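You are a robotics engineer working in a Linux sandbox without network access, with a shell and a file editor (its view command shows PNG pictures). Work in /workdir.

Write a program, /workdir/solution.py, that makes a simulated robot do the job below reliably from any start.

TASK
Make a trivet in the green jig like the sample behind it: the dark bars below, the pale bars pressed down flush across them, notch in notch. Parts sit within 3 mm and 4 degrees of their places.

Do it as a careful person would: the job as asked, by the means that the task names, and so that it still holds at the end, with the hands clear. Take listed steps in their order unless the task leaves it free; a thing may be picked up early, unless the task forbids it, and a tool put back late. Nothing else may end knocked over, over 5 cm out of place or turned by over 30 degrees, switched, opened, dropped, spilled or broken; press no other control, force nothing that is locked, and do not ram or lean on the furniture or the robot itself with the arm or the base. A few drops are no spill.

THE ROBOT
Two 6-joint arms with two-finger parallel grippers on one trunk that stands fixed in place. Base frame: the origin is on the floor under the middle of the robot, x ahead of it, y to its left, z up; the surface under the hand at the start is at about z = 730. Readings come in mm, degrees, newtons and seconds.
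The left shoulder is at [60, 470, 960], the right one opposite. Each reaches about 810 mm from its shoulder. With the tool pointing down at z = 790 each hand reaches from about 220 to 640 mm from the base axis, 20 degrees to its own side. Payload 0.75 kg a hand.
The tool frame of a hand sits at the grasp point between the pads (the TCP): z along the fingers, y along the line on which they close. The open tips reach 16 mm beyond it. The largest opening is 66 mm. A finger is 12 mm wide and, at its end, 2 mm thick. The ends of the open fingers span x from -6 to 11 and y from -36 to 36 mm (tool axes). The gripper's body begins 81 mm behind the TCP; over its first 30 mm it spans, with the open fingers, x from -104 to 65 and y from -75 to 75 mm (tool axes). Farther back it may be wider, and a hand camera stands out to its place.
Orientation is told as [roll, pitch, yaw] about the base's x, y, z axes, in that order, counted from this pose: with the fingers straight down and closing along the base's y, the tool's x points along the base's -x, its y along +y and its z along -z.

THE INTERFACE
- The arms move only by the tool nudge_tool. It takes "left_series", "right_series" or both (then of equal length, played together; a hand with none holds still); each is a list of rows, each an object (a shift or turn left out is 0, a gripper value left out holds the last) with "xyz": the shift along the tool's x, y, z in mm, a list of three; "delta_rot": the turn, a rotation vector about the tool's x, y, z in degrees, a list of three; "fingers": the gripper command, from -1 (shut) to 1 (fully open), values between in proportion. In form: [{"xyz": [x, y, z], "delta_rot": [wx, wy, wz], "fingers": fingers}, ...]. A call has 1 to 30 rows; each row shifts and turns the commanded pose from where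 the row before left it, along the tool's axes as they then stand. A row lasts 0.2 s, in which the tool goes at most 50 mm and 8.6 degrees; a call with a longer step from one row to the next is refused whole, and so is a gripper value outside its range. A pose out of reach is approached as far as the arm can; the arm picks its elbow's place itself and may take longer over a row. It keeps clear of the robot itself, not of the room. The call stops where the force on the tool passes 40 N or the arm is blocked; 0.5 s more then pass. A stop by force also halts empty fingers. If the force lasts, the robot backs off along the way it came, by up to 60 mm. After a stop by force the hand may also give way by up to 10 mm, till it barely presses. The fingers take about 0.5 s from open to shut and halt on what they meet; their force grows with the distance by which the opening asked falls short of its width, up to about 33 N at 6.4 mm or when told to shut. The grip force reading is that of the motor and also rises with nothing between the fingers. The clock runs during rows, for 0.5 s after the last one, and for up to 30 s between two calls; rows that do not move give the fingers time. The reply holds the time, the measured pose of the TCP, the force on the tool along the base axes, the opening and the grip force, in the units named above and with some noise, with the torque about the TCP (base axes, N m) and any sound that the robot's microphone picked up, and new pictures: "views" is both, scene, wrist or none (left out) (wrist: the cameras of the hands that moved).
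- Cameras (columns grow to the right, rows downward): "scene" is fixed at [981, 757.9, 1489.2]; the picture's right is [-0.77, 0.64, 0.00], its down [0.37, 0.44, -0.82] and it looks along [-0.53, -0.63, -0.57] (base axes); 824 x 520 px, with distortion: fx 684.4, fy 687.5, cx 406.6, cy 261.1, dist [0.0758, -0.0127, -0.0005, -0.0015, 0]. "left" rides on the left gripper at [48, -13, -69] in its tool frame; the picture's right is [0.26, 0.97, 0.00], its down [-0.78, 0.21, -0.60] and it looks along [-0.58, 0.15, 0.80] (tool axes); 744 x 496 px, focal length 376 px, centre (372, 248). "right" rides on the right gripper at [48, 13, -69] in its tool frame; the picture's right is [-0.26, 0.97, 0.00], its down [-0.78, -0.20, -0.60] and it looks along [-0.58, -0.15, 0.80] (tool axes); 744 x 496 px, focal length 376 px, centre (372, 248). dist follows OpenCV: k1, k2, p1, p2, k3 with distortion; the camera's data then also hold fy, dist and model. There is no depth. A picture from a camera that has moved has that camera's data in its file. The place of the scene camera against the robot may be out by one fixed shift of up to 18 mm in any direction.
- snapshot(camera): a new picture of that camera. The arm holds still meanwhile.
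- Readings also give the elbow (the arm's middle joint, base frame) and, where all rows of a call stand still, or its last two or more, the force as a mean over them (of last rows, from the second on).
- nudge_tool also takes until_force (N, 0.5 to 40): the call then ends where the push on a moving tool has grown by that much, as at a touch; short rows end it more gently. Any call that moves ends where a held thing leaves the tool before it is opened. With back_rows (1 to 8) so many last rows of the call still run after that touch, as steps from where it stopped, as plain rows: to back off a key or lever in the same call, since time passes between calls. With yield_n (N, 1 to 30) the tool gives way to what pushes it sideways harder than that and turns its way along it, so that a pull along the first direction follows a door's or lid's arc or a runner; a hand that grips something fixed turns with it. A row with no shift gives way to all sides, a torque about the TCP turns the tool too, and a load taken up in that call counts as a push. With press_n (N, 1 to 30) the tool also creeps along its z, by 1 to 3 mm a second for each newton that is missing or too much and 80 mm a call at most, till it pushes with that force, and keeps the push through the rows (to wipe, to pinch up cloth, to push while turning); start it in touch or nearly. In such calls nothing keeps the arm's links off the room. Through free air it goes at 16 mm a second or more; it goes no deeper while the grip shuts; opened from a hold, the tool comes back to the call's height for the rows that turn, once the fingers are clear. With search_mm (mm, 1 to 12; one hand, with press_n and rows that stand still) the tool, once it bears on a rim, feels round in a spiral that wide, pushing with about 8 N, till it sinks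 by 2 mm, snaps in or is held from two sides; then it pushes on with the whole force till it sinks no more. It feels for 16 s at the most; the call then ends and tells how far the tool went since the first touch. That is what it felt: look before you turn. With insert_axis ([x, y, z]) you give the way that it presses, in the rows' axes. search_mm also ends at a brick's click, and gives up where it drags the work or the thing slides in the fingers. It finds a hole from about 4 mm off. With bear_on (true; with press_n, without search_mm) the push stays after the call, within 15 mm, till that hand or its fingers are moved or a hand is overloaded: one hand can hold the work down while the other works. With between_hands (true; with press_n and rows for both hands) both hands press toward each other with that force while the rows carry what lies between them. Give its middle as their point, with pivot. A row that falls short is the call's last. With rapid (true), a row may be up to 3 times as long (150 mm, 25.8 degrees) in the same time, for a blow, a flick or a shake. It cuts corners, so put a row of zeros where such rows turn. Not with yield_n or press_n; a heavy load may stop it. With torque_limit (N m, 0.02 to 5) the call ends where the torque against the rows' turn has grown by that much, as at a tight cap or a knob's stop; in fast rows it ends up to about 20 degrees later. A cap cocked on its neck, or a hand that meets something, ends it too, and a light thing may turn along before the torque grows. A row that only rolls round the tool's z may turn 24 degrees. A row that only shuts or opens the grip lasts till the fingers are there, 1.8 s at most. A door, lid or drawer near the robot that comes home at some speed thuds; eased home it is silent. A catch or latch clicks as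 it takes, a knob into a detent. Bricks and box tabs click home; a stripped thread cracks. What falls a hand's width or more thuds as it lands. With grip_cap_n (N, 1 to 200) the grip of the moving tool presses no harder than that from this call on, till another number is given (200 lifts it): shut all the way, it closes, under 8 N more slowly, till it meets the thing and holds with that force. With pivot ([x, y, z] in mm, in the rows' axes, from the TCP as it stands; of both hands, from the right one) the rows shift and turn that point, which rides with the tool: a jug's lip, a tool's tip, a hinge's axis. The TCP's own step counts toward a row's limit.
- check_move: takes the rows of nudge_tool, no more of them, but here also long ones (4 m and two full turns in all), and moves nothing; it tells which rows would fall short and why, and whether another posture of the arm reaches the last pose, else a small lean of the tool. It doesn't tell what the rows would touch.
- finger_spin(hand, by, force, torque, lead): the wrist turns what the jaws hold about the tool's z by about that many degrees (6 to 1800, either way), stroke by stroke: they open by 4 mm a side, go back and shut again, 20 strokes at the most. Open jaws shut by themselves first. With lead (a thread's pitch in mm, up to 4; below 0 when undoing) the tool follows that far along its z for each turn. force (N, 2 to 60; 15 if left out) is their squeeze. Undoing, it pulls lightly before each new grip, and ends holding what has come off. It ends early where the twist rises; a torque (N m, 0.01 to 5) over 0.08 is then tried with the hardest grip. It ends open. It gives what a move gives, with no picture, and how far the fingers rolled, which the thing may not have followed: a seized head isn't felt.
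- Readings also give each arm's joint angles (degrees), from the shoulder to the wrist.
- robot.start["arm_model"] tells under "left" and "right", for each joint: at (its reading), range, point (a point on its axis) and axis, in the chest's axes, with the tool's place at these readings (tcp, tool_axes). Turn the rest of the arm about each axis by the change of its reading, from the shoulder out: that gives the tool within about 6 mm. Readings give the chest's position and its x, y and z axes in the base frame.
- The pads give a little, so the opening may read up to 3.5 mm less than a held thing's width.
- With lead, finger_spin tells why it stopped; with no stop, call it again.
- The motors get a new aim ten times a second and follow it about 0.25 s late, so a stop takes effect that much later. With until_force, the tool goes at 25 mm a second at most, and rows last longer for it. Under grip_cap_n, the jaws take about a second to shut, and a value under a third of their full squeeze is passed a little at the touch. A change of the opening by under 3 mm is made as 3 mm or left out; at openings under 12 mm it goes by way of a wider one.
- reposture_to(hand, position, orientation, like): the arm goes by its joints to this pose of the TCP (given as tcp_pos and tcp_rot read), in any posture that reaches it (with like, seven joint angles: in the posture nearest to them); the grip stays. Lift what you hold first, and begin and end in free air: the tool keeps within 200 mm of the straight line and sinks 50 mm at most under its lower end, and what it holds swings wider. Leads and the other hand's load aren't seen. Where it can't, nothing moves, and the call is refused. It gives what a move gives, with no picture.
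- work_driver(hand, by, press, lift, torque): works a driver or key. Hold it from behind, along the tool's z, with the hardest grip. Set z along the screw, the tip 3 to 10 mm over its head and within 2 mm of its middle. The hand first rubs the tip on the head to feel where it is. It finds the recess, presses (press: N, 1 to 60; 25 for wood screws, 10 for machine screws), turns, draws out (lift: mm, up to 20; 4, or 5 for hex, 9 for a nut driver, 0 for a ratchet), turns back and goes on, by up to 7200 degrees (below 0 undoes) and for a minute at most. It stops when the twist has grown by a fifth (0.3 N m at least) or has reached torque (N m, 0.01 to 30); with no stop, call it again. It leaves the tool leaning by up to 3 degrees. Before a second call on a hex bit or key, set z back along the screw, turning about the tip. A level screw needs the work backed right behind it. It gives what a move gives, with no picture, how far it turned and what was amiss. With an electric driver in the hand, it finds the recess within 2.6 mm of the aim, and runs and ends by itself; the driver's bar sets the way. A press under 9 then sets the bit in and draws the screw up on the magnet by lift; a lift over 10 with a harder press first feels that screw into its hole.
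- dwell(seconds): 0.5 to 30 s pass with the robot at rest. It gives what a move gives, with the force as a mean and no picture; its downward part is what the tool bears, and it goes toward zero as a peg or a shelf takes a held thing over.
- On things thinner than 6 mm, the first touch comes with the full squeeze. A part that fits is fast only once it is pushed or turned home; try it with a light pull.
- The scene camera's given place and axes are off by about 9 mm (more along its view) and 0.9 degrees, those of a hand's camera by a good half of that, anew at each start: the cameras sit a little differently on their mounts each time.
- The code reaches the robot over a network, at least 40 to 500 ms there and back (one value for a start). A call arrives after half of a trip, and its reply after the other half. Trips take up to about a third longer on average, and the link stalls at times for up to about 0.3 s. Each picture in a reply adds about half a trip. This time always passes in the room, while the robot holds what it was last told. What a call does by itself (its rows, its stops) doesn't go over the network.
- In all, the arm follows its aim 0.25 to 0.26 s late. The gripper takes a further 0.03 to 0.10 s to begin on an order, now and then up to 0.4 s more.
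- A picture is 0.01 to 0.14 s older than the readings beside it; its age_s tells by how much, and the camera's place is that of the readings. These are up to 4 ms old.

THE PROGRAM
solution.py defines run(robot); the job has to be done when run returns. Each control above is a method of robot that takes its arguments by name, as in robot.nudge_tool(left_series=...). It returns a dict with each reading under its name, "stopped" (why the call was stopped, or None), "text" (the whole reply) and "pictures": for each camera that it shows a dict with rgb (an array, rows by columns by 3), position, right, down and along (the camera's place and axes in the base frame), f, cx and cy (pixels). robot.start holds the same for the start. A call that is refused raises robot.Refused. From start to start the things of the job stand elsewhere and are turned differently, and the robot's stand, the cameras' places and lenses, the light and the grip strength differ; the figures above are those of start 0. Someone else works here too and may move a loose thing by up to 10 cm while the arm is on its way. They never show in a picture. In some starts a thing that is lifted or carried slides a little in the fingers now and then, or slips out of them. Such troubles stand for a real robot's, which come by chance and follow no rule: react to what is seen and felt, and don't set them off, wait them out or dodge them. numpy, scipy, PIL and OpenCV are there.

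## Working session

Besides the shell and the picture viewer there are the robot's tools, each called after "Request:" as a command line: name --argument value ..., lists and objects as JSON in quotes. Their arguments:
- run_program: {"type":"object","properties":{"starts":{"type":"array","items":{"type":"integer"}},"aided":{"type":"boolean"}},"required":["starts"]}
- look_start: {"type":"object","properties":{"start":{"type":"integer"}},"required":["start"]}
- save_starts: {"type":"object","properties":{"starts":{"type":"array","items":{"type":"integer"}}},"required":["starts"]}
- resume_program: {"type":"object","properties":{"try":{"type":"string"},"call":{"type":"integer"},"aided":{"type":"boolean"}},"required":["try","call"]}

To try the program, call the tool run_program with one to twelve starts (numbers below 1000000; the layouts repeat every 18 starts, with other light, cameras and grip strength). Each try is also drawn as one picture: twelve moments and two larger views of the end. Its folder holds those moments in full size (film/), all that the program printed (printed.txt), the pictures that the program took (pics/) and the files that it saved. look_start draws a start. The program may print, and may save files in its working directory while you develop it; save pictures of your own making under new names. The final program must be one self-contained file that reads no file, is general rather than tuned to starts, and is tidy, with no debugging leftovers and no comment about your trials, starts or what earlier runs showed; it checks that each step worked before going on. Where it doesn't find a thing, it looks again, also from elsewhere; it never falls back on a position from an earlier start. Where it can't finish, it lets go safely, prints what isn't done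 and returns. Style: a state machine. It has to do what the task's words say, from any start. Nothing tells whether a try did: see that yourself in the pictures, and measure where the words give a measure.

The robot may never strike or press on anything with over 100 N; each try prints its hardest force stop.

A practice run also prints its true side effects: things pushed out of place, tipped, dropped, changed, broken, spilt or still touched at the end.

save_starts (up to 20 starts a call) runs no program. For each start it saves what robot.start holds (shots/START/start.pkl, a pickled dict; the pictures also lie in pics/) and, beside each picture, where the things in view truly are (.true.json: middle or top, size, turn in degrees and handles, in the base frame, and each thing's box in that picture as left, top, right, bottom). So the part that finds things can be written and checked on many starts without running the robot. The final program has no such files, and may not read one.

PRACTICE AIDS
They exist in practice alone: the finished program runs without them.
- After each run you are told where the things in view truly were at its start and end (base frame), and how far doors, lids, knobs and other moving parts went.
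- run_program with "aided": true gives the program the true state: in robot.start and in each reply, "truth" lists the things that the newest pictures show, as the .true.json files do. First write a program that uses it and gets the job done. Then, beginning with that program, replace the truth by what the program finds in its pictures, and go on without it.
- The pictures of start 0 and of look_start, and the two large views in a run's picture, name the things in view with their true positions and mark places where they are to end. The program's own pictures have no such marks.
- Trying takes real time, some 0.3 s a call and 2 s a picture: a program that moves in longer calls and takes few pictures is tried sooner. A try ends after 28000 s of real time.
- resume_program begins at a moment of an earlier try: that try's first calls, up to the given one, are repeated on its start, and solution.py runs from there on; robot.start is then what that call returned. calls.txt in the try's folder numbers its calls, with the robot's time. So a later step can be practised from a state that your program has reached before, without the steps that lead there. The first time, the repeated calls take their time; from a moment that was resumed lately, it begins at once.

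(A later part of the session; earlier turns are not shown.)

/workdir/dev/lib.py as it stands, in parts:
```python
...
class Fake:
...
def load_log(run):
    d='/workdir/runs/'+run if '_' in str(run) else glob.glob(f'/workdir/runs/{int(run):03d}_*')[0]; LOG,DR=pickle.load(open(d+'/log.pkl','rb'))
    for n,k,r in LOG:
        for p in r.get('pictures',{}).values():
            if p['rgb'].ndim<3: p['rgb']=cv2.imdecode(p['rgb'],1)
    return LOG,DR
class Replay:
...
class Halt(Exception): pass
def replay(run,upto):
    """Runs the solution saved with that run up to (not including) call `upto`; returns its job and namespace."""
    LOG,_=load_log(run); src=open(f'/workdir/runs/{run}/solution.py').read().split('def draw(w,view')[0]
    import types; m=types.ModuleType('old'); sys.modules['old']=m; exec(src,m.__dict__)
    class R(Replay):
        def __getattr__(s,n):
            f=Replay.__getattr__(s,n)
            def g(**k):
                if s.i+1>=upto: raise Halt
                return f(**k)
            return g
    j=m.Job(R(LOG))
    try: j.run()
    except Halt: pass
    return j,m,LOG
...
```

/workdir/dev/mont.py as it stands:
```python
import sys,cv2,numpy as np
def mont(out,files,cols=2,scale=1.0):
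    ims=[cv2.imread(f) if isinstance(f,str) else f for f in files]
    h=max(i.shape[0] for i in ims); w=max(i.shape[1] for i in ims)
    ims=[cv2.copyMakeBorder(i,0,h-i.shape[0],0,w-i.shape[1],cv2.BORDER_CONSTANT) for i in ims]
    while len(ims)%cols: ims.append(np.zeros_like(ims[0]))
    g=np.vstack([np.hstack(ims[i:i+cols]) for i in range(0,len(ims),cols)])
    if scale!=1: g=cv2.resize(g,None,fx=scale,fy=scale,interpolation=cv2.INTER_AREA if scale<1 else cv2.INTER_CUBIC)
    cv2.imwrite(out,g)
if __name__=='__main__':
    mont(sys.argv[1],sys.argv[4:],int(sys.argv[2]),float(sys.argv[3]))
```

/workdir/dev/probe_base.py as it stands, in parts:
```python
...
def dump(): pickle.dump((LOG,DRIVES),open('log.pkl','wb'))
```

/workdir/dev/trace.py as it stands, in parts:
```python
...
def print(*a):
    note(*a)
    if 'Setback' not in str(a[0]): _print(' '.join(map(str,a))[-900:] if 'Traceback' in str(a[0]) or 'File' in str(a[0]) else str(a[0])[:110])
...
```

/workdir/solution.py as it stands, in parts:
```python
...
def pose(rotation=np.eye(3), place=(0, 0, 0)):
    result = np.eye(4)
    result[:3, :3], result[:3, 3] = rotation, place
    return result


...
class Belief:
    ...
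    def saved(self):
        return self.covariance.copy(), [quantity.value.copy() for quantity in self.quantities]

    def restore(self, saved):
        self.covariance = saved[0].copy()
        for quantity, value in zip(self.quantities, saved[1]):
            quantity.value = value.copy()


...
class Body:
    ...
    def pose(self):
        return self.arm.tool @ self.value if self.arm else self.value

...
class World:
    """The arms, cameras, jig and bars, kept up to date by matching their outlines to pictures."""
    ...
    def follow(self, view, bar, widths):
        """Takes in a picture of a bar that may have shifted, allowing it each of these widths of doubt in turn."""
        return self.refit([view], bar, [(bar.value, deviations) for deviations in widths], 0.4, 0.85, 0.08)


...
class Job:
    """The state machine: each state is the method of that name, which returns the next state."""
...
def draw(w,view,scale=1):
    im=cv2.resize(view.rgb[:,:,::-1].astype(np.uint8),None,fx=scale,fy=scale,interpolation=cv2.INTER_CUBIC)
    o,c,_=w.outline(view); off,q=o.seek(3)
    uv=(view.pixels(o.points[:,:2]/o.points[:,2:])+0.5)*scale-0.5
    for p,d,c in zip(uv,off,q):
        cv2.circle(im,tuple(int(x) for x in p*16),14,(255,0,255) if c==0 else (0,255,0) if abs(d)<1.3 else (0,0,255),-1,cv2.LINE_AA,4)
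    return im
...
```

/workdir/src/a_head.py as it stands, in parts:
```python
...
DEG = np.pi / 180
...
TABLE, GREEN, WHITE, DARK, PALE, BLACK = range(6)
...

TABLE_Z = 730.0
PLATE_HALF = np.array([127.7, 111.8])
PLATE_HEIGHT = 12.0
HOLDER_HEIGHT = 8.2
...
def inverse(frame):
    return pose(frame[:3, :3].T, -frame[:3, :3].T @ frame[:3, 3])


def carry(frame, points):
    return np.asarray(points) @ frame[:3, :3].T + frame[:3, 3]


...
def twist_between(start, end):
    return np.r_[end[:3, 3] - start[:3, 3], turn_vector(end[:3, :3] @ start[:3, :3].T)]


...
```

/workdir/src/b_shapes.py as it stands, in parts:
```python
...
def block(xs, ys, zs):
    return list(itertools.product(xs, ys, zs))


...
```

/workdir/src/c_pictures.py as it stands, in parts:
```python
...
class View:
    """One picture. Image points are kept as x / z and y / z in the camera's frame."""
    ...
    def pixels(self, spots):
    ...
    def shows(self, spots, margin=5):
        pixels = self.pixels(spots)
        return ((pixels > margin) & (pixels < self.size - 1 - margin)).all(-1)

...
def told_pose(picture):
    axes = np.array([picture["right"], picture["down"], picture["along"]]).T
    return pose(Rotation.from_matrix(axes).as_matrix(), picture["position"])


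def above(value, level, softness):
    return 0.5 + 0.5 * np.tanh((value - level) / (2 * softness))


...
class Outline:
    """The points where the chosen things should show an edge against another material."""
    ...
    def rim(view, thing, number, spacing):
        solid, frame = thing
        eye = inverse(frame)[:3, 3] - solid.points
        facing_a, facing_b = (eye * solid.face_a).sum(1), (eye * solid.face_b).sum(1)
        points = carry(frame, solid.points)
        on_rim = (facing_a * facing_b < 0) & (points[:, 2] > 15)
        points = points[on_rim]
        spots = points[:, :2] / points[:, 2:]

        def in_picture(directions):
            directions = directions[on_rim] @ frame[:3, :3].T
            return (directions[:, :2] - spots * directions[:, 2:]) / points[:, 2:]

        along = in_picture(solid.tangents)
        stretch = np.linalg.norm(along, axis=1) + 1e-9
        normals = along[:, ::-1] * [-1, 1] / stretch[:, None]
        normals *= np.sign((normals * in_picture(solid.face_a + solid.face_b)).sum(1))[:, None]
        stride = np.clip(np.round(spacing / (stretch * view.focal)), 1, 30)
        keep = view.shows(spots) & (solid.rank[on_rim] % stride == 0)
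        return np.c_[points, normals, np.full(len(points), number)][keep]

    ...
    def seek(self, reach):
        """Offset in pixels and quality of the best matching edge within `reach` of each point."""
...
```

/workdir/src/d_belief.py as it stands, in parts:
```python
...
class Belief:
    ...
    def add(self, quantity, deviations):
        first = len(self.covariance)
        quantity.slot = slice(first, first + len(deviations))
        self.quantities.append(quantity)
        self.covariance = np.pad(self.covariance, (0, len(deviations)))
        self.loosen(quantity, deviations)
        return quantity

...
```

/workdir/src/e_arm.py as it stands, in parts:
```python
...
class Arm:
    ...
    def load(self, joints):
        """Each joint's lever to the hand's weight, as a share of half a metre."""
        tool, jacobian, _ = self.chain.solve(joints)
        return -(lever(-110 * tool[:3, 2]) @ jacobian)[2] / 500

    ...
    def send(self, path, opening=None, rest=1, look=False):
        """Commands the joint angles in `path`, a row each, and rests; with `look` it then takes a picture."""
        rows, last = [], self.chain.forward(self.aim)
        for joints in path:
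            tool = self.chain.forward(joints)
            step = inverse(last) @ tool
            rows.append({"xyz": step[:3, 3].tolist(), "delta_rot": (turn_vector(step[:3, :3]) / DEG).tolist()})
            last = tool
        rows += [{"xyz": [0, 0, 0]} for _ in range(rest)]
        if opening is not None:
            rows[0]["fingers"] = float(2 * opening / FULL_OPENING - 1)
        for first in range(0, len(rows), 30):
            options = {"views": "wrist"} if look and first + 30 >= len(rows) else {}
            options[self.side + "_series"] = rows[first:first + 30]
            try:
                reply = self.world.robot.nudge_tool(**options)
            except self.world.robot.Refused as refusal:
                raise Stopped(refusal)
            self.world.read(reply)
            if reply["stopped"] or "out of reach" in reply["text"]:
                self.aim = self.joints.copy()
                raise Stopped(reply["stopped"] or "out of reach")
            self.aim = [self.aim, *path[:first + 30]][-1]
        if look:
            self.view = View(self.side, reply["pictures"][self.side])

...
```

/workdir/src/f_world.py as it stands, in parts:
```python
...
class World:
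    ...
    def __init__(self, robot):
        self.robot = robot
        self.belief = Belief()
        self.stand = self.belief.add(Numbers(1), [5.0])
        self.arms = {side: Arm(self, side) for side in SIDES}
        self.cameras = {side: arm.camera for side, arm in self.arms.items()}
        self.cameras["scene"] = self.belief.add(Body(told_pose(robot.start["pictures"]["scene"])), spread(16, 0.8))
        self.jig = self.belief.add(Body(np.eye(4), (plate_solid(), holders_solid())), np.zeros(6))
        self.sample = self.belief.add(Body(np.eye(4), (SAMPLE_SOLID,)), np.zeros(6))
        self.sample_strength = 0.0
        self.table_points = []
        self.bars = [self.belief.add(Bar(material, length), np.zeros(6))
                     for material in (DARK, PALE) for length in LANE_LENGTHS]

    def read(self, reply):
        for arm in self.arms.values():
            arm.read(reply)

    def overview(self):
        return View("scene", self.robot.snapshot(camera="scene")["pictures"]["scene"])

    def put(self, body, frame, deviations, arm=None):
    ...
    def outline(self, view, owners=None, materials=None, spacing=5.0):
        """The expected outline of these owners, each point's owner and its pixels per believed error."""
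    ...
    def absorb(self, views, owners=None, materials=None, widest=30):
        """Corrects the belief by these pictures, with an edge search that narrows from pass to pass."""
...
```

View /workdir/pics/m.png

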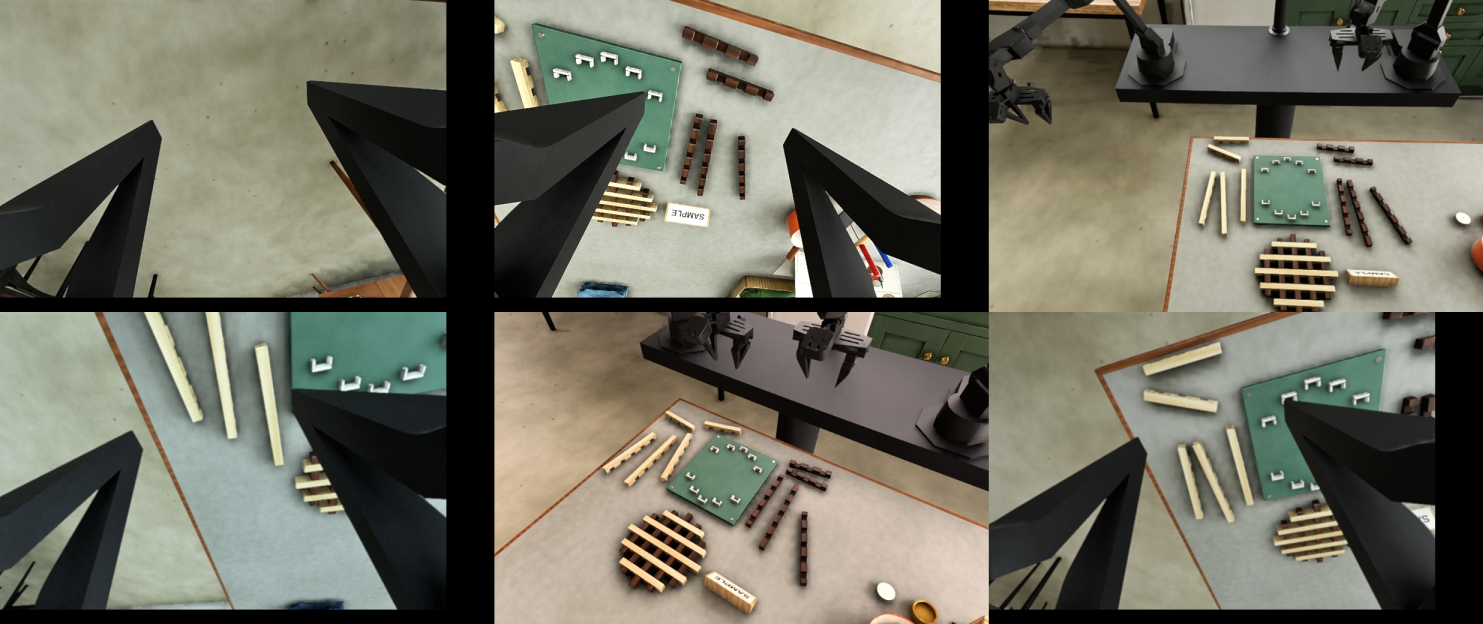

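```bash
cd /workdir; python3 - <<'E'
import re
p='src/c_pictures.py'; s=open(p).read()
s=s.replace('''def above(value, level, softness):''','''def table_tints(view, eye):
    """The logarithm of the grey table's colour over its green part, in a list that is empty if little of it shows."""
    points = carry(inverse(eye), block(np.arange(320, 760, 6), np.arange(-240, 360, 6), [TABLE_Z]))
    spots = points[:, :2] / np.maximum(points[:, 2:], 1.0)
    colours = view.colours(spots[None])[0, view.shows(spots)]
    colours = colours[(colours.min(1) > 80) & (colours.max(1) < 245)]
    tints, usual = np.log(colours / colours[:, 1:2]), TABLE_TINT
    for radius in (0.2, 0.1, 0.06, 0.04):
        near = tints[np.linalg.norm(tints - usual, axis=1) < radius]
        if len(near) < 200:
            return []
        usual = np.median(near, 0)
    return [usual]


def above(value, level, softness):''')
open(p,'w').write(s)
p='src/a_head.py'; s=open(p).read()
s=s.replace('''TABLE_Z = 730.0
''','''TABLE_Z = 730.0
TABLE_TINT = np.array([-0.02, 0.0, -0.045])
''')
open(p,'w').write(s)
p='src/f_world.py'; s=open(p).read()
s=s.replace('''    def overview(self):
        return View("scene", self.robot.snapshot(camera="scene")["pictures"]["scene"])
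''','''    def view(self, camera, reply):
        """A camera's picture in a reply, freed of the colour cast that its first views of the table showed."""
        picture, tints = reply["pictures"][camera], self.tints[camera]
        view = View(camera, picture)
        if len(tints) < 5:
            tints += table_tints(view, told_pose(picture))
        if tints:
            view.rgb *= np.exp(TABLE_TINT - np.median(tints, 0))
        return view

    def overview(self):
        return self.view("scene", self.robot.snapshot(camera="scene"))
''')
s=s.replace('''        self.jig = self.belief.add(''','''        self.tints = {camera: [] for camera in self.cameras}
        self.jig = self.belief.add(''')
open(p,'w').write(s)
p='src/e_arm.py'; s=open(p).read()
s=s.replace('''self.view = View(self.side, reply["pictures"][self.side])''','''self.view = self.world.view(self.side, reply)''')
open(p,'w').write(s)
E
cat /tmp/bash_jobs.1000/ac32076ae7e1/stdout; uptime
```

```text
2
('010_start39', 80, 313, 314)
('010_start40', 77, 321, 322)
('010_start38', 90, 371, 372)
('010_start42', 84, 329, 330)
('010_start43', 84, 372, 373)
 17:21:16 up  5:16,  0 users,  load average: 7.99, 7.94, 5.79
```

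```bash
cd /workdir; cat /tmp/bash_jobs.1000/ac32076ae7e1/stdout; uptime; cat dev/py; top -bn1 | head -14
```

```text
2
('010_start39', 80, 313, 314)
('010_start40', 77, 321, 322)
('010_start38', 90, 371, 372)
('010_start42', 84, 329, 330)
('010_start43', 84, 372, 373)
('010_start48', 100, 401, 402)
('010_start46', 89, 365, 366)
('010_start49', 70, 283, 284)
('010_start47', 77, 327, 328)
 17:31:36 up  5:26,  0 users,  load average: 6.55, 7.41, 6.65
#!/bin/bash
cd /workdir; PYTHONPATH=/workdir/dev:$PYTHONPATH exec python3 "$@"
top - 17:31:36 up  5:26,  0 users,  load average: 6.55, 7.41, 6.65
Tasks: 88 total, 4 running, 84 sleep, 0 d-sleep, 0 stopped, 0 zombie
%Cpu(s): 95.7 us,  4.3 sy,  0.0 ni,  0.0 id,  0.0 wa,  0.0 hi,  0.0 si,  0.0 st 
MiB Mem :   3984.7 total,    940.3 free,   2879.7 used,    397.7 buff/cache     
MiB Swap:      0.0 total,      0.0 free,      0.0 used.   1105.0 avail Mem 

  PID USER      PR  NI    VIRT    RES    SHR S  %CPU  %MEM     TIME+ COMMAND
 4150 agent     20   0 1619196   1.1g  23968 R  82.6  28.1  14:33.95 python3.13
 4151 agent     20   0  985284 510784  24084 R  68.8  12.5  14:37.69 python3.13
 4149 agent     20   0 1179140 705656  24076 R  45.9  17.3  14:34.18 python3.13
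    1 root      10 -10   66364  14244  10128 S   4.6   0.3   1:05.82 process_a+
 1223 root      20   0       0      0      0 I   4.6   0.0   1:01.44 kdamond.0
    2 root      20   0       0      0      0 S   0.0   0.0   0:00.00 kthreadd
    3 root      20   0       0      0      0 S   0.0   0.0   0:00.00 pool_work+
```

```bash
cd /workdir; cat > dev/py <<'E'
#!/bin/bash
cd /workdir; OMP_NUM_THREADS=1 OPENBLAS_NUM_THREADS=1 PYTHONPATH=/workdir/dev:$PYTHONPATH exec python3 "$@"
E
cat > dev/c6.py <<'E'
from lib import *
import os
def data(run):
    """(record, raw view, gains) with the balance that the program would have used."""
    LOG,_=load_log(run); recs={r['i']:r for r in pickle.load(open(f'/tmp/ol_{run}.pkl','rb'))}; tints={c:[] for c in ('left','right','scene')}
    for i,(n,k,r) in enumerate(LOG[1:],1):
        for c,p in r.get('pictures',{}).items():
            if len(tints[c])<5: tints[c]+=table_tints(View(c,p),told_pose(p))
            if i in recs and recs[i]['cam']==c: yield recs[i],View(c,p),np.median(tints[c],0)
def met(rec,view):
    o=Outline.__new__(Outline); o.view=view; o.points,o.normals,o.inner,o.outer=rec['points'],rec['normals'],rec['inner'],rec['outer']
    off,q=o.seek(3); return (q>0)&(np.abs(off)<rec['tol'])
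NAMES='TGWDPB'
if __name__=='__main__':
    refs={'raw':None,'ref':TABLE_TINT,'neutral':np.zeros(3),'warm':np.array([0.01,0,-0.045])}
    P={k:{} for k in refs}
    for f in sorted(glob.glob('/tmp/ol_*.pkl')):
        run=f[8:-4]; A={k:{'left':[],'right':[]} for k in refs}
        for rec,v,t in data(run):
            raw=v.rgb.copy()
            for k,ref in refs.items():
                v.rgb=raw if ref is None else (raw*np.exp(ref-t)).astype(np.float32)
                m=met(rec,v); 
                if rec['r']>0 or run.endswith('50'):
                    A[k][rec['cam']].append(m[rec['mine']].sum()/(rec['mine'].sum()+5))
                    for a,b in set(zip(rec['inner'],rec['outer'])):
                        s=(rec['inner']==a)&(rec['outer']==b); e=P[k].setdefault(NAMES[a]+NAMES[b],[0,0]); e[0]+=m[s].sum(); e[1]+=s.sum()
        print(run,*[k+' '+' '.join('%.2f/%.2f'%(np.mean(a),np.percentile(a,10)) for a in A[k].values() if a)+' |' for k in refs],flush=True)
    for k in refs: print(k,' '.join(f'{n}:{a/b:.2f}' for n,(a,b) in sorted(P[k].items()) if b>1000))
E
cat /tmp/bash_jobs.1000/ac32076ae7e1/stdout | tail -3
```

```text
('010_start46', 89, 365, 366)
('010_start49', 70, 283, 284)
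('010_start47', 77, 327, 328)
```

```bash
cd /workdir; time dev/py dev/c6.py
```

```text
010_start38 raw 0.86/0.68 0.96/0.94 | ref 0.86/0.67 0.96/0.94 | neutral 0.86/0.67 0.95/0.93 | warm 0.86/0.66 0.96/0.94 |
010_start39 raw 0.80/0.62 0.94/0.89 | ref 0.80/0.62 0.94/0.89 | neutral 0.81/0.64 0.94/0.89 | warm 0.81/0.63 0.94/0.89 |
010_start40 raw 0.76/0.68 0.88/0.61 | ref 0.77/0.68 0.88/0.61 | neutral 0.78/0.69 0.89/0.64 | warm 0.77/0.69 0.89/0.68 |
010_start42 raw 0.82/0.69 0.89/0.78 | ref 0.83/0.72 0.89/0.78 | neutral 0.84/0.74 0.89/0.79 | warm 0.84/0.74 0.89/0.79 |
010_start43 raw 0.84/0.69 0.92/0.85 | ref 0.84/0.70 0.92/0.85 | neutral 0.85/0.70 0.91/0.84 | warm 0.85/0.71 0.92/0.84 |
010_start46 raw 0.90/0.78 0.92/0.84 | ref 0.90/0.79 0.93/0.83 | neutral 0.91/0.79 0.93/0.85 | warm 0.90/0.80 0.93/0.83 |
010_start47 raw 0.92/0.88 0.90/0.71 | ref 0.93/0.88 0.90/0.71 | neutral 0.93/0.88 0.89/0.71 | warm 0.92/0.88 0.89/0.69 |
010_start48 raw 0.87/0.77 0.93/0.88 | ref 0.86/0.77 0.93/0.88 | neutral 0.87/0.78 0.93/0.88 | warm 0.87/0.78 0.93/0.88 |
010_start49 raw 0.80/0.60 0.95/0.93 | ref 0.82/0.61 0.95/0.93 | neutral 0.83/0.62 0.95/0.93 | warm 0.83/0.64 0.95/0.93 |
010_start50 raw 0.45/0.06 | ref 0.71/0.39 | neutral 0.71/0.39 | warm 0.71/0.39 |
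010_start51 raw 0.87/0.78 0.94/0.88 | ref 0.86/0.77 0.93/0.87 | neutral 0.87/0.79 0.93/0.87 | warm 0.87/0.80 0.94/0.89 |
010_start52 raw 0.85/0.68 0.93/0.88 | ref 0.84/0.65 0.93/0.88 | neutral 0.85/0.66 0.93/0.87 | warm 0.85/0.67 0.93/0.88 |
raw BG:0.74 BP:0.83 BT:0.95 BW:0.84 DG:0.76 DP:0.48 DT:0.84 DW:0.63 GT:0.88 PB:0.98 PD:0.87 PG:0.79 PT:0.95 WD:0.53 WG:0.77
ref BG:0.74 BP:0.83 BT:0.95 BW:0.84 DG:0.76 DP:0.48 DT:0.85 DW:0.63 GT:0.88 PB:0.98 PD:0.87 PG:0.80 PT:0.95 WD:0.53 WG:0.77
neutral BG:0.74 BP:0.83 BT:0.95 BW:0.84 DG:0.77 DP:0.49 DT:0.86 DW:0.64 GT:0.88 PB:0.97 PD:0.86 PG:0.79 PT:0.95 WD:0.54 WG:0.77
warm BG:0.74 BP:0.83 BT:0.95 BW:0.84 DG:0.76 DP:0.49 DT:0.86 DW:0.63 GT:0.87 PB:0.98 PD:0.88 PG:0.80 PT:0.95 WD:0.54 WG:0.77
real	0m43.709s
user	0m41.612s
sys	0m1.072s
```

```bash
cd /workdir; sed -i '/^TABLE_TINT/d' src/a_head.py; sed -i 's/np.log(colours \/ colours\[:, 1:2\]), TABLE_TINT/np.log(colours \/ colours[:, 1:2]), np.zeros(3)/' src/c_pictures.py; sed -i 's/view.rgb \*= np.exp(TABLE_TINT - np.median(tints, 0))/view.rgb \/= np.exp(np.median(tints, 0))/' src/f_world.py; cat > dev/c7.py <<'E'
from c6 import *
items=[]
for f in sorted(glob.glob('/tmp/ol_*.pkl')):
    run=f[8:-4]; worst=[]
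    for rec,v,t in data(run):
        v.rgb/=np.exp(t); m=met(rec,v); a=m[rec['mine']].sum()/(rec['mine'].sum()+5)
        if rec['r']>0 or (run.endswith('50') and rec['i']>30): worst.append((a,run,rec,v,m)); worst=sorted(worst,key=lambda x:x[0])[:1]
    items+=worst
items.sort(key=lambda x:x[0]); fs=[]
for n,(a,run,rec,v,m) in enumerate(items[:9]):
    im=np.clip((v.rgb[...,::-1]/255)**0.7*255,0,255).astype(np.uint8).copy()
    for p,ok in zip(v.pixels(rec['points'][:,:2]/rec['points'][:,2:])[rec['mine']][::2],m[rec['mine']][::2]): cv2.circle(im,tuple(int(x) for x in p*16),14,(0,255,0) if ok else (255,0,255),-1,cv2.LINE_AA,4)
    cv2.putText(im,f'{run} #{rec["i"]} {a:.2f}',(5,485),0,0.7,(0,255,255),2); cv2.imwrite(f'/tmp/w{n}.png',im); fs.append(f'/tmp/w{n}.png')
mont('pics/m.png',3,0.85,fs)
E
sed -i "s/refs={.*}/refs={'neutral':np.zeros(3)}/" dev/c6.py; cat dev/mont.py | head -20; dev/py dev/c7.py
```

```text
import sys,cv2,numpy as np
def mont(out,files,cols=2,scale=1.0):
    ims=[cv2.imread(f) if isinstance(f,str) else f for f in files]
    h=max(i.shape[0] for i in ims); w=max(i.shape[1] for i in ims)
    ims=[cv2.copyMakeBorder(i,0,h-i.shape[0],0,w-i.shape[1],cv2.BORDER_CONSTANT) for i in ims]
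    while len(ims)%cols: ims.append(np.zeros_like(ims[0]))
    g=np.vstack([np.hstack(ims[i:i+cols]) for i in range(0,len(ims),cols)])
    if scale!=1: g=cv2.resize(g,None,fx=scale,fy=scale,interpolation=cv2.INTER_AREA if scale<1 else cv2.INTER_CUBIC)
    cv2.imwrite(out,g)
if __name__=='__main__':
    mont(sys.argv[1],sys.argv[4:],int(sys.argv[2]),float(sys.argv[3]))Traceback (most recent call last):
  File "/workdir/dev/c7.py", line 14, in <module>
    mont('pics/m.png',3,0.85,fs)
    ~~~~^^^^^^^^^^^^^^^^^^^^^^^^
  File "/workdir/dev/mont.py", line 3, in mont
    ims=[cv2.imread(f) if isinstance(f,str) else f for f in files]
                                                            ^^^^^
TypeError: 'int' object is not iterable
```

```bash
cd /workdir; sed -i "s/mont('pics\/m.png',3,0.85,fs)/mont('pics\/m.png',fs,3,0.85)/" dev/c7.py; dev/py dev/mont.py pics/m.png 3 0.85 /tmp/w[0-8].png
```

```text
(no output)
```

View /workdir/pics/m.png

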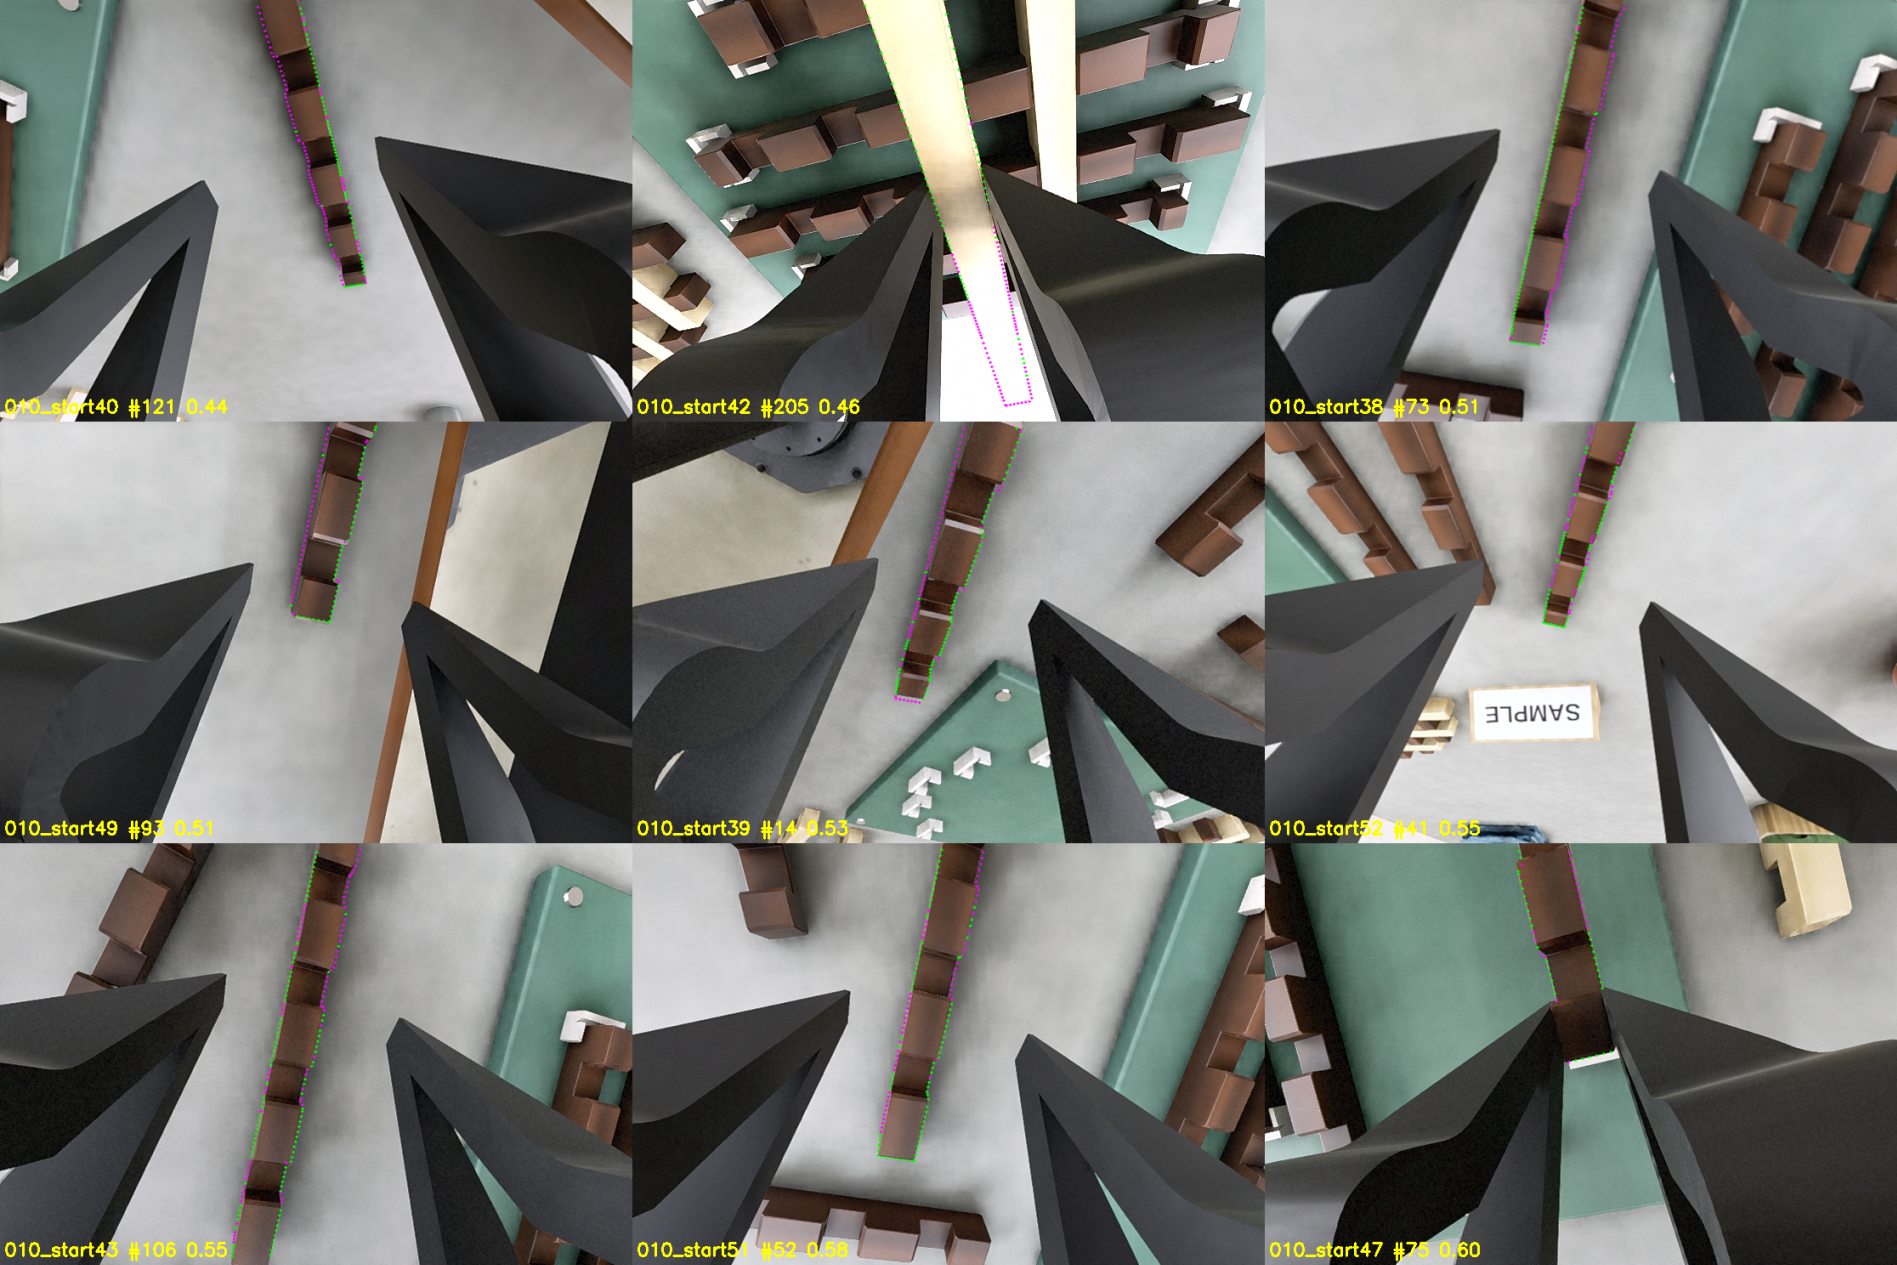

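```bash
cd /workdir; cat > dev/c8.py <<'E'
from c6 import *
fs=[]
for run,i,(x,y) in (('40',121,(350,130)),('38',73,(375,200)),('49',93,(380,100)),('39',14,(385,120)),('43',106,(350,130)),('51',52,(360,150))):
    for rec,v,t in data('010_start'+run):
        if rec['i']!=i: continue
        v.rgb/=np.exp(t); m=met(rec,v); S=5
        im=np.clip((v.rgb[y-55:y+55,x-60:x+60,::-1]/255)**0.6*255,0,255).astype(np.uint8); im=cv2.resize(im,None,fx=S,fy=S,interpolation=cv2.INTER_NEAREST)
        for p,ok in zip(v.pixels(rec['points'][:,:2]/rec['points'][:,2:])[rec['mine']],m[rec['mine']]): cv2.circle(im,tuple(int(a) for a in (p+0.5-[x-60,y-55])*S*16),24,(0,255,0) if ok else (255,0,255),-1,cv2.LINE_AA,4)
        fs.append(im); break
mont('pics/m.png',fs,3,1)
E
dev/py dev/c8.py
```

```text
(no output)
```

View /workdir/pics/m.png

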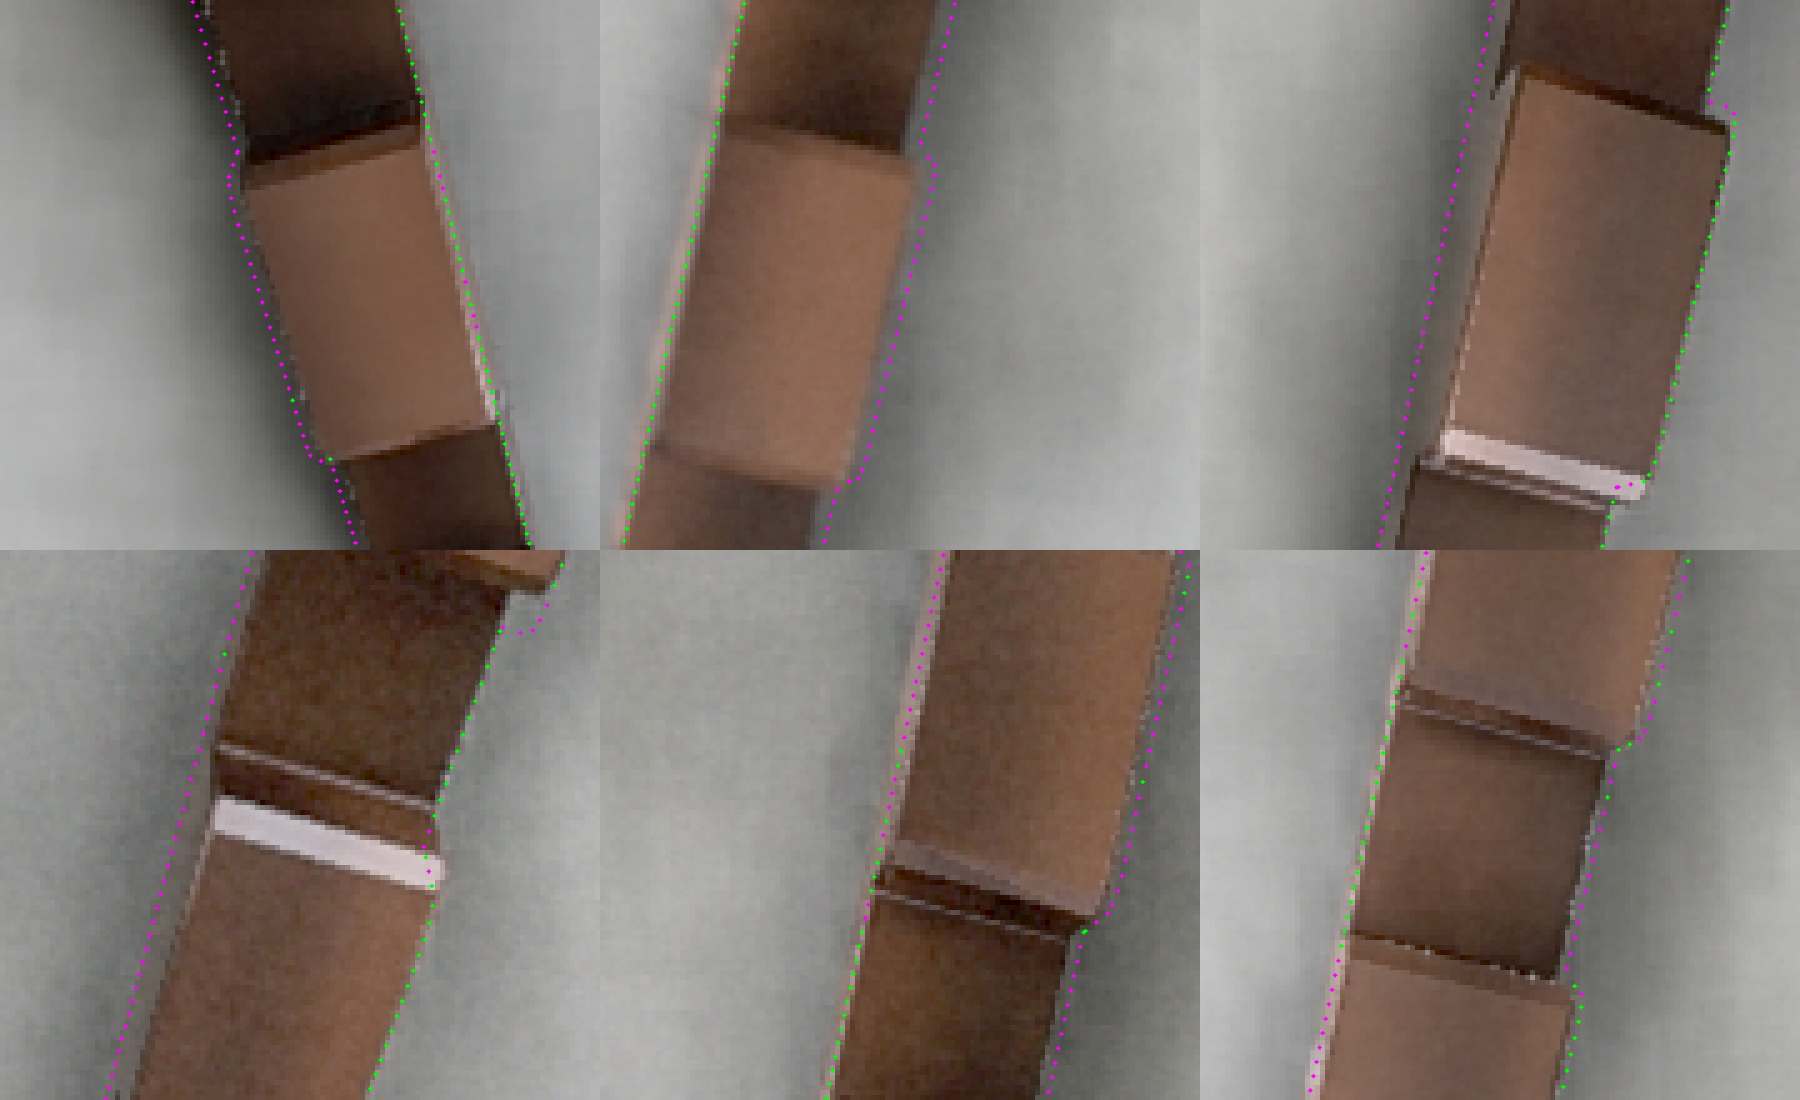

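```bash
cd /workdir; cat > dev/snap.py <<'E'
"""Snapshots of (world, bar, widths) before each follow() of a replayed run, for trying new code on."""
from lib import *
import types, multiprocessing as mp, os
def work(a):
    run,upto=a
    LOG,_=load_log(run); src=open(f'/workdir/runs/{run}/solution.py').read().split('def draw(w,view')[0]
    m=types.ModuleType('old'); sys.modules['old']=m; exec(src,m.__dict__); m.print=lambda *a:None
    out=[]; R=Replay(LOG); f=m.World.follow
    def g(self,view,bar,widths):
        if R.i>upto: raise Halt
        out.append(dict(i=R.i,cam=view.camera,bar=self.bars.index(bar),widths=widths,saved=self.belief.saved(),arms={s:(a.joints,a.opening) for s,a in self.arms.items()},
            bars=[(b.known,b.arm and b.arm.side,b.lane) for b in self.bars],sample=self.sample.known))
        r=f(self,view,bar,widths); out[-1].update(r=r,after=bar.value.copy(),after_pose=bar.pose.copy()); return r
    m.World.follow=g
    try: m.Job(R).run()
    except Halt: pass
    pickle.dump(out,open(f'/tmp/sn_{run}.pkl','wb')); return run,len(out)
def cases(run):
    LOG,_=load_log(run); w=World(Fake(LOG[0][2])); w.jig.known=True; done=0
    for s in pickle.load(open(f'/tmp/sn_{run}.pkl','rb')):
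        for n,k,r in LOG[done+1:s['i']]:
            for c in r.get('pictures',{}):
                if len(w.tints[c])<5: w.view(c,r)
        done=s['i']; w.belief.restore(s['saved']); w.sample.known=s['sample']
        for side,(j,o) in s['arms'].items(): w.arms[side].joints,w.arms[side].opening=j,o
        for b,(k,a,l) in zip(w.bars,s['bars']): b.known,b.arm,b.lane=k,a and w.arms[a],l
        i=max(i for i in range(s['i']+1) if s['cam'] in LOG[i][2].get('pictures',{}))
        yield s,w,w.view(s['cam'],LOG[i][2]),w.bars[s['bar']]
if __name__=='__main__':
    with mp.Pool(2) as p:
        for r in p.imap_unordered(work,[(a.split(':')[0],int(a.split(':')[1])) for a in sys.argv[1:]]): print(r,flush=True)
E
time dev/py dev/snap.py 010_start38:124 010_start40:150 010_start49:130 010_start50:90 010_start43:140 010_start47:140 010_start39:130 010_start51:130
```

```text
('010_start38', 37)
('010_start40', 43)
('010_start49', 41)
('010_start43', 36)
('010_start47', 41)
('010_start50', 6)
('010_start39', 40)
('010_start51', 41)
real	3m55.561s
user	7m32.469s
sys	0m3.410s
```

```bash
cd /workdir; cat > dev/g1.py <<'E'
from snap import *
rows=[]
def rim(view, thing, number, spacing):
    solid, frame = thing
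    eye = inverse(frame)[:3, 3] - solid.points; eye/=np.linalg.norm(eye,axis=1)[:,None]
    r=old(view,thing,number,spacing)
    P=carry(frame,solid.points); c=np.maximum((eye * solid.face_a).sum(1), (eye * solid.face_b).sum(1))
    for p,x in zip(P.round(4),c): COS[tuple(p)]=x
    return r
old=Outline.rim; Outline.rim=staticmethod(rim)
for f in sorted(glob.glob('/tmp/sn_*.pkl')):
    for s,w,v,b in cases(f[8:-4]):
        if b.material!=DARK or not s['r']: continue
        COS={}; w.absorb([v]); COS={}
        o,own,_=w.outline(v,[b],spacing=2.5); off,q=o.seek(5)
        c=np.array([COS[tuple(p)] for p in o.points.round(4)])
        rows.append(np.c_[c,off*o.points[:,2]/v.focal,q,(q>0)&(np.abs(off)<o.tolerance),o.outer,np.full(len(c),b.arm is not None)])
R=np.vstack(rows)
for held in (0,1):
  for outer in (TABLE,GREEN):
    print('held',held,'outer',outer)
    for a,b in zip([0,.02,.04,.07,.1,.14,.18,.25,.35,.5,.7],[.02,.04,.07,.1,.14,.18,.25,.35,.5,.7,1]):
        k=(R[:,0]>a)&(R[:,0]<=b)&(R[:,4]==outer)&(R[:,5]==held)
        if k.sum()>50: print('  ',a,b,k.sum(),'met %.2f found %.2f off mm %.2f'%(R[k,3].mean(),(R[k,2]>0).mean(),np.median(R[k&(R[:,2]>0),1])))
E
time dev/py dev/g1.py
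```

```text
held 0 outer 0
   0 0.02 2473 met 0.91 found 1.00 off mm -0.11
   0.02 0.04 2803 met 0.70 found 1.00 off mm -0.36
   0.04 0.07 3407 met 0.49 found 0.99 off mm -0.62
   0.07 0.1 1164 met 0.28 found 0.83 off mm -0.98
   0.1 0.14 573 met 0.27 found 0.83 off mm -1.03
   0.14 0.18 211 met 0.22 found 0.48 off mm -0.95
   0.18 0.25 111 met 0.64 found 0.95 off mm -0.14
   0.25 0.35 355 met 0.85 found 0.98 off mm -0.14
   0.35 0.5 509 met 0.87 found 0.98 off mm -0.12
   0.5 0.7 1883 met 0.87 found 0.98 off mm -0.09
   0.7 1 11110 met 0.91 found 0.99 off mm -0.09
held 0 outer 1
   0 0.02 680 met 0.98 found 1.00 off mm -0.01
   0.02 0.04 1238 met 0.90 found 1.00 off mm 0.00
   0.04 0.07 1301 met 0.74 found 0.99 off mm -0.09
   0.07 0.1 90 met 0.67 found 1.00 off mm -0.46
   0.25 0.35 81 met 0.85 found 0.95 off mm -0.14
   0.35 0.5 157 met 0.80 found 0.97 off mm -0.25
   0.5 0.7 472 met 0.90 found 0.97 off mm -0.07
   0.7 1 3721 met 0.95 found 1.00 off mm 0.00
held 1 outer 0
   0 0.02 866 met 0.95 found 0.99 off mm -0.05
   0.02 0.04 278 met 0.53 found 0.99 off mm -0.24
   0.04 0.07 537 met 0.66 found 0.99 off mm -0.03
   0.07 0.1 228 met 0.67 found 1.00 off mm -0.03
   0.1 0.14 513 met 0.75 found 1.00 off mm -0.03
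   0.14 0.18 62 met 0.84 found 1.00 off mm 0.02
   0.25 0.35 118 met 0.83 found 0.98 off mm 0.06
   0.35 0.5 614 met 0.80 found 0.93 off mm -0.00
   0.5 0.7 841 met 0.90 found 0.99 off mm 0.02
   0.7 1 2952 met 0.97 found 1.00 off mm -0.02
held 1 outer 1
   0 0.02 773 met 0.81 found 0.93 off mm -0.01
   0.02 0.04 890 met 0.77 found 0.95 off mm -0.00
   0.04 0.07 828 met 0.62 found 0.86 off mm -0.01
   0.07 0.1 586 met 0.69 found 0.87 off mm -0.02
   0.1 0.14 1378 met 0.92 found 0.96 off mm -0.00
   0.14 0.18 114 met 0.88 found 0.99 off mm -0.02
   0.18 0.25 70 met 0.80 found 0.97 off mm 0.03
   0.25 0.35 126 met 0.68 found 0.98 off mm -0.05
   0.35 0.5 887 met 0.91 found 0.96 off mm 0.02
   0.5 0.7 1553 met 0.90 found 0.96 off mm -0.01
   0.7 1 5764 met 0.93 found 0.97 off mm 0.00
real	1m46.662s
user	1m45.189s
sys	0m0.736s
```

```bash
cd /workdir; python3 - <<'E'
p='src/c_pictures.py'; s=open(p).read()
s=s.replace('''        on_rim = (facing_a * facing_b < 0) & (points[:, 2] > 15)
''','''        squareness = np.maximum(facing_a, facing_b) / np.linalg.norm(eye, axis=1)
        mirroring = (solid.material == DARK) & (squareness > 0.025) & (squareness < 0.2)
        on_rim = (facing_a * facing_b < 0) & (points[:, 2] > 15) & ~mirroring
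''')
open(p,'w').write(s)
E
cat > dev/g2.py <<'E'
from snap import *
rows=[]
for f in sorted(glob.glob('/tmp/sn_*.pkl')):
    line=[]
    for s,w,v,b in cases(f[8:-4]):
        if b.material!=DARK: continue
        r=w.follow(v,b,s['widths']); d=twist_between(s['after'],b.value)
        rows.append([b.arm is not None,s['cam']=='left',s['r'],r,*d[:3],*d[3:]/DEG])
        if abs(r-s['r'])>0.15 or r<0.7 or np.abs(d[:3]).max()>1.2: line.append(f"#{s['i']}{'h' if b.arm else ''} {s['r']:.2f}>{r:.2f} {np.abs(d[:3]).max():.1f}mm")
    print(f[-6:-4],' | '.join(line),flush=True)
R=np.array(rows)
for held,left in itertools.product((0,1),(0,1)):
    k=(R[:,0]==held)&(R[:,1]==left)&(R[:,2]>0); print(held,left,k.sum(),R[k,2:].mean(0),R[k,4:].std(0))
E
time dev/py dev/g2.py
```

```text
38 #13 0.68>0.92 0.1mm | #14 0.61>0.95 0.2mm | #38h 0.83>0.88 4.1mm | #39h 0.78>0.84 2.0mm | #40h 0.68>0.87 0.0mm | #50 0.61>0.90 0.3mm | #51 0.61>0.90 0.2mm | #60h 0.69>0.89 1.5mm | #72 0.66>0.67 0.1mm | #73 0.52>0.89 0.3mm | #79h 0.87>0.95 3.7mm | #80h 0.91>0.86 2.5mm
39 #13 0.72>0.92 2.9mm | #14 0.51>0.87 1.8mm | #19h 0.87>0.89 1.2mm | #20h 0.74>0.69 0.9mm | #32 0.73>0.91 0.2mm | #33 0.62>0.95 0.1mm | #39h 0.86>0.69 0.0mm | #50 0.61>0.97 0.7mm | #51 0.77>0.96 0.1mm | #72 0.64>0.89 0.0mm | #73 0.58>0.95 0.1mm | #109 0.79>0.93 2.7mm | #115h 0.78>0.91 1.4mm
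40 #18 0.56>0.95 0.1mm | #19 0.52>0.87 0.0mm | #39 0.92>0.93 1.3mm | #62 0.57>0.97 0.1mm | #63 0.55>0.96 0.0mm | #73h 0.65>0.86 0.0mm | #83 0.76>0.97 0.1mm | #91h 0.85>0.64 1.3mm | #93h 0.61>0.89 0.0mm | #101 0.92>0.93 1.8mm | #103 0.75>0.93 0.6mm | #104 0.70>0.95 0.2mm | #119 0.67>0.68 0.3mm | #121 0.44>0.75 0.9mm | #122 0.00>0.89 0.6mm | #131 0.54>0.96 0.0mm | #132 0.51>0.94 0.0mm
43 #14 0.70>0.91 0.2mm | #34 0.00>0.00 0.0mm | #39 0.69>0.92 0.2mm | #40 0.68>0.89 0.2mm | #45h 0.86>0.89 5.3mm | #46h 0.69>0.84 0.0mm | #106 0.42>0.95 0.8mm
47 #37 0.00>0.00 0.0mm | #66 0.69>0.93 0.1mm | #71h 0.90>0.92 1.6mm | #74h 0.62>0.80 0.2mm | #75h 0.64>0.69 0.3mm | #131h 0.67>0.67 0.0mm
49 #15 0.65>0.93 0.1mm | #16 0.57>0.92 0.1mm | #22h 0.89>0.74 0.4mm | #36 0.73>0.96 0.1mm | #37 0.61>0.97 0.0mm | #43h 0.88>0.71 0.1mm | #55 0.79>0.96 1.0mm | #62h 0.69>0.90 0.2mm | #65h 0.72>0.88 0.1mm | #73 0.90>0.93 1.3mm | #74 0.63>0.92 0.3mm | #75 0.60>0.97 0.1mm | #81h 0.89>0.00 0.0mm | #92 0.59>0.89 0.0mm | #93 0.50>0.85 0.0mm | #113 0.86>0.90 2.7mm
50 #23 0.77>0.97 1.4mm | #24 0.00>0.00 0.0mm | #77 0.71>0.91 0.3mm | #82h 0.00>0.88 1.3mm | #83h 0.00>0.97 1.3mm
51 #15 0.81>0.89 3.1mm | #16 0.75>0.90 2.4mm | #22h 0.90>0.89 1.8mm | #52 0.58>0.92 0.2mm | #100h 0.85>0.96 3.6mm | #101h 0.93>0.90 1.7mm
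0 0 34 [ 0.8   0.91 -0.06 -0.03  0.1   0.05 -0.    0.  ] [0.22 0.2  0.37 0.16 0.04 0.03]
0 1 89 [ 0.79  0.9  -0.09  0.19  0.08 -0.04  0.01 -0.01] [0.22 0.63 0.38 0.32 0.08 0.07]
1 0 44 [ 0.87  0.88  0.02  0.05 -0.04 -0.13 -0.05 -0.05] [0.22 0.15 0.35 0.36 1.25 0.37]
1 1 102 [ 0.87  0.88  0.16 -0.07 -0.17  0.15  0.17 -0.04] [0.73 0.22 0.89 0.57 0.89 0.23]
real	1m26.557s
user	1m25.097s
sys	0m0.740s
```

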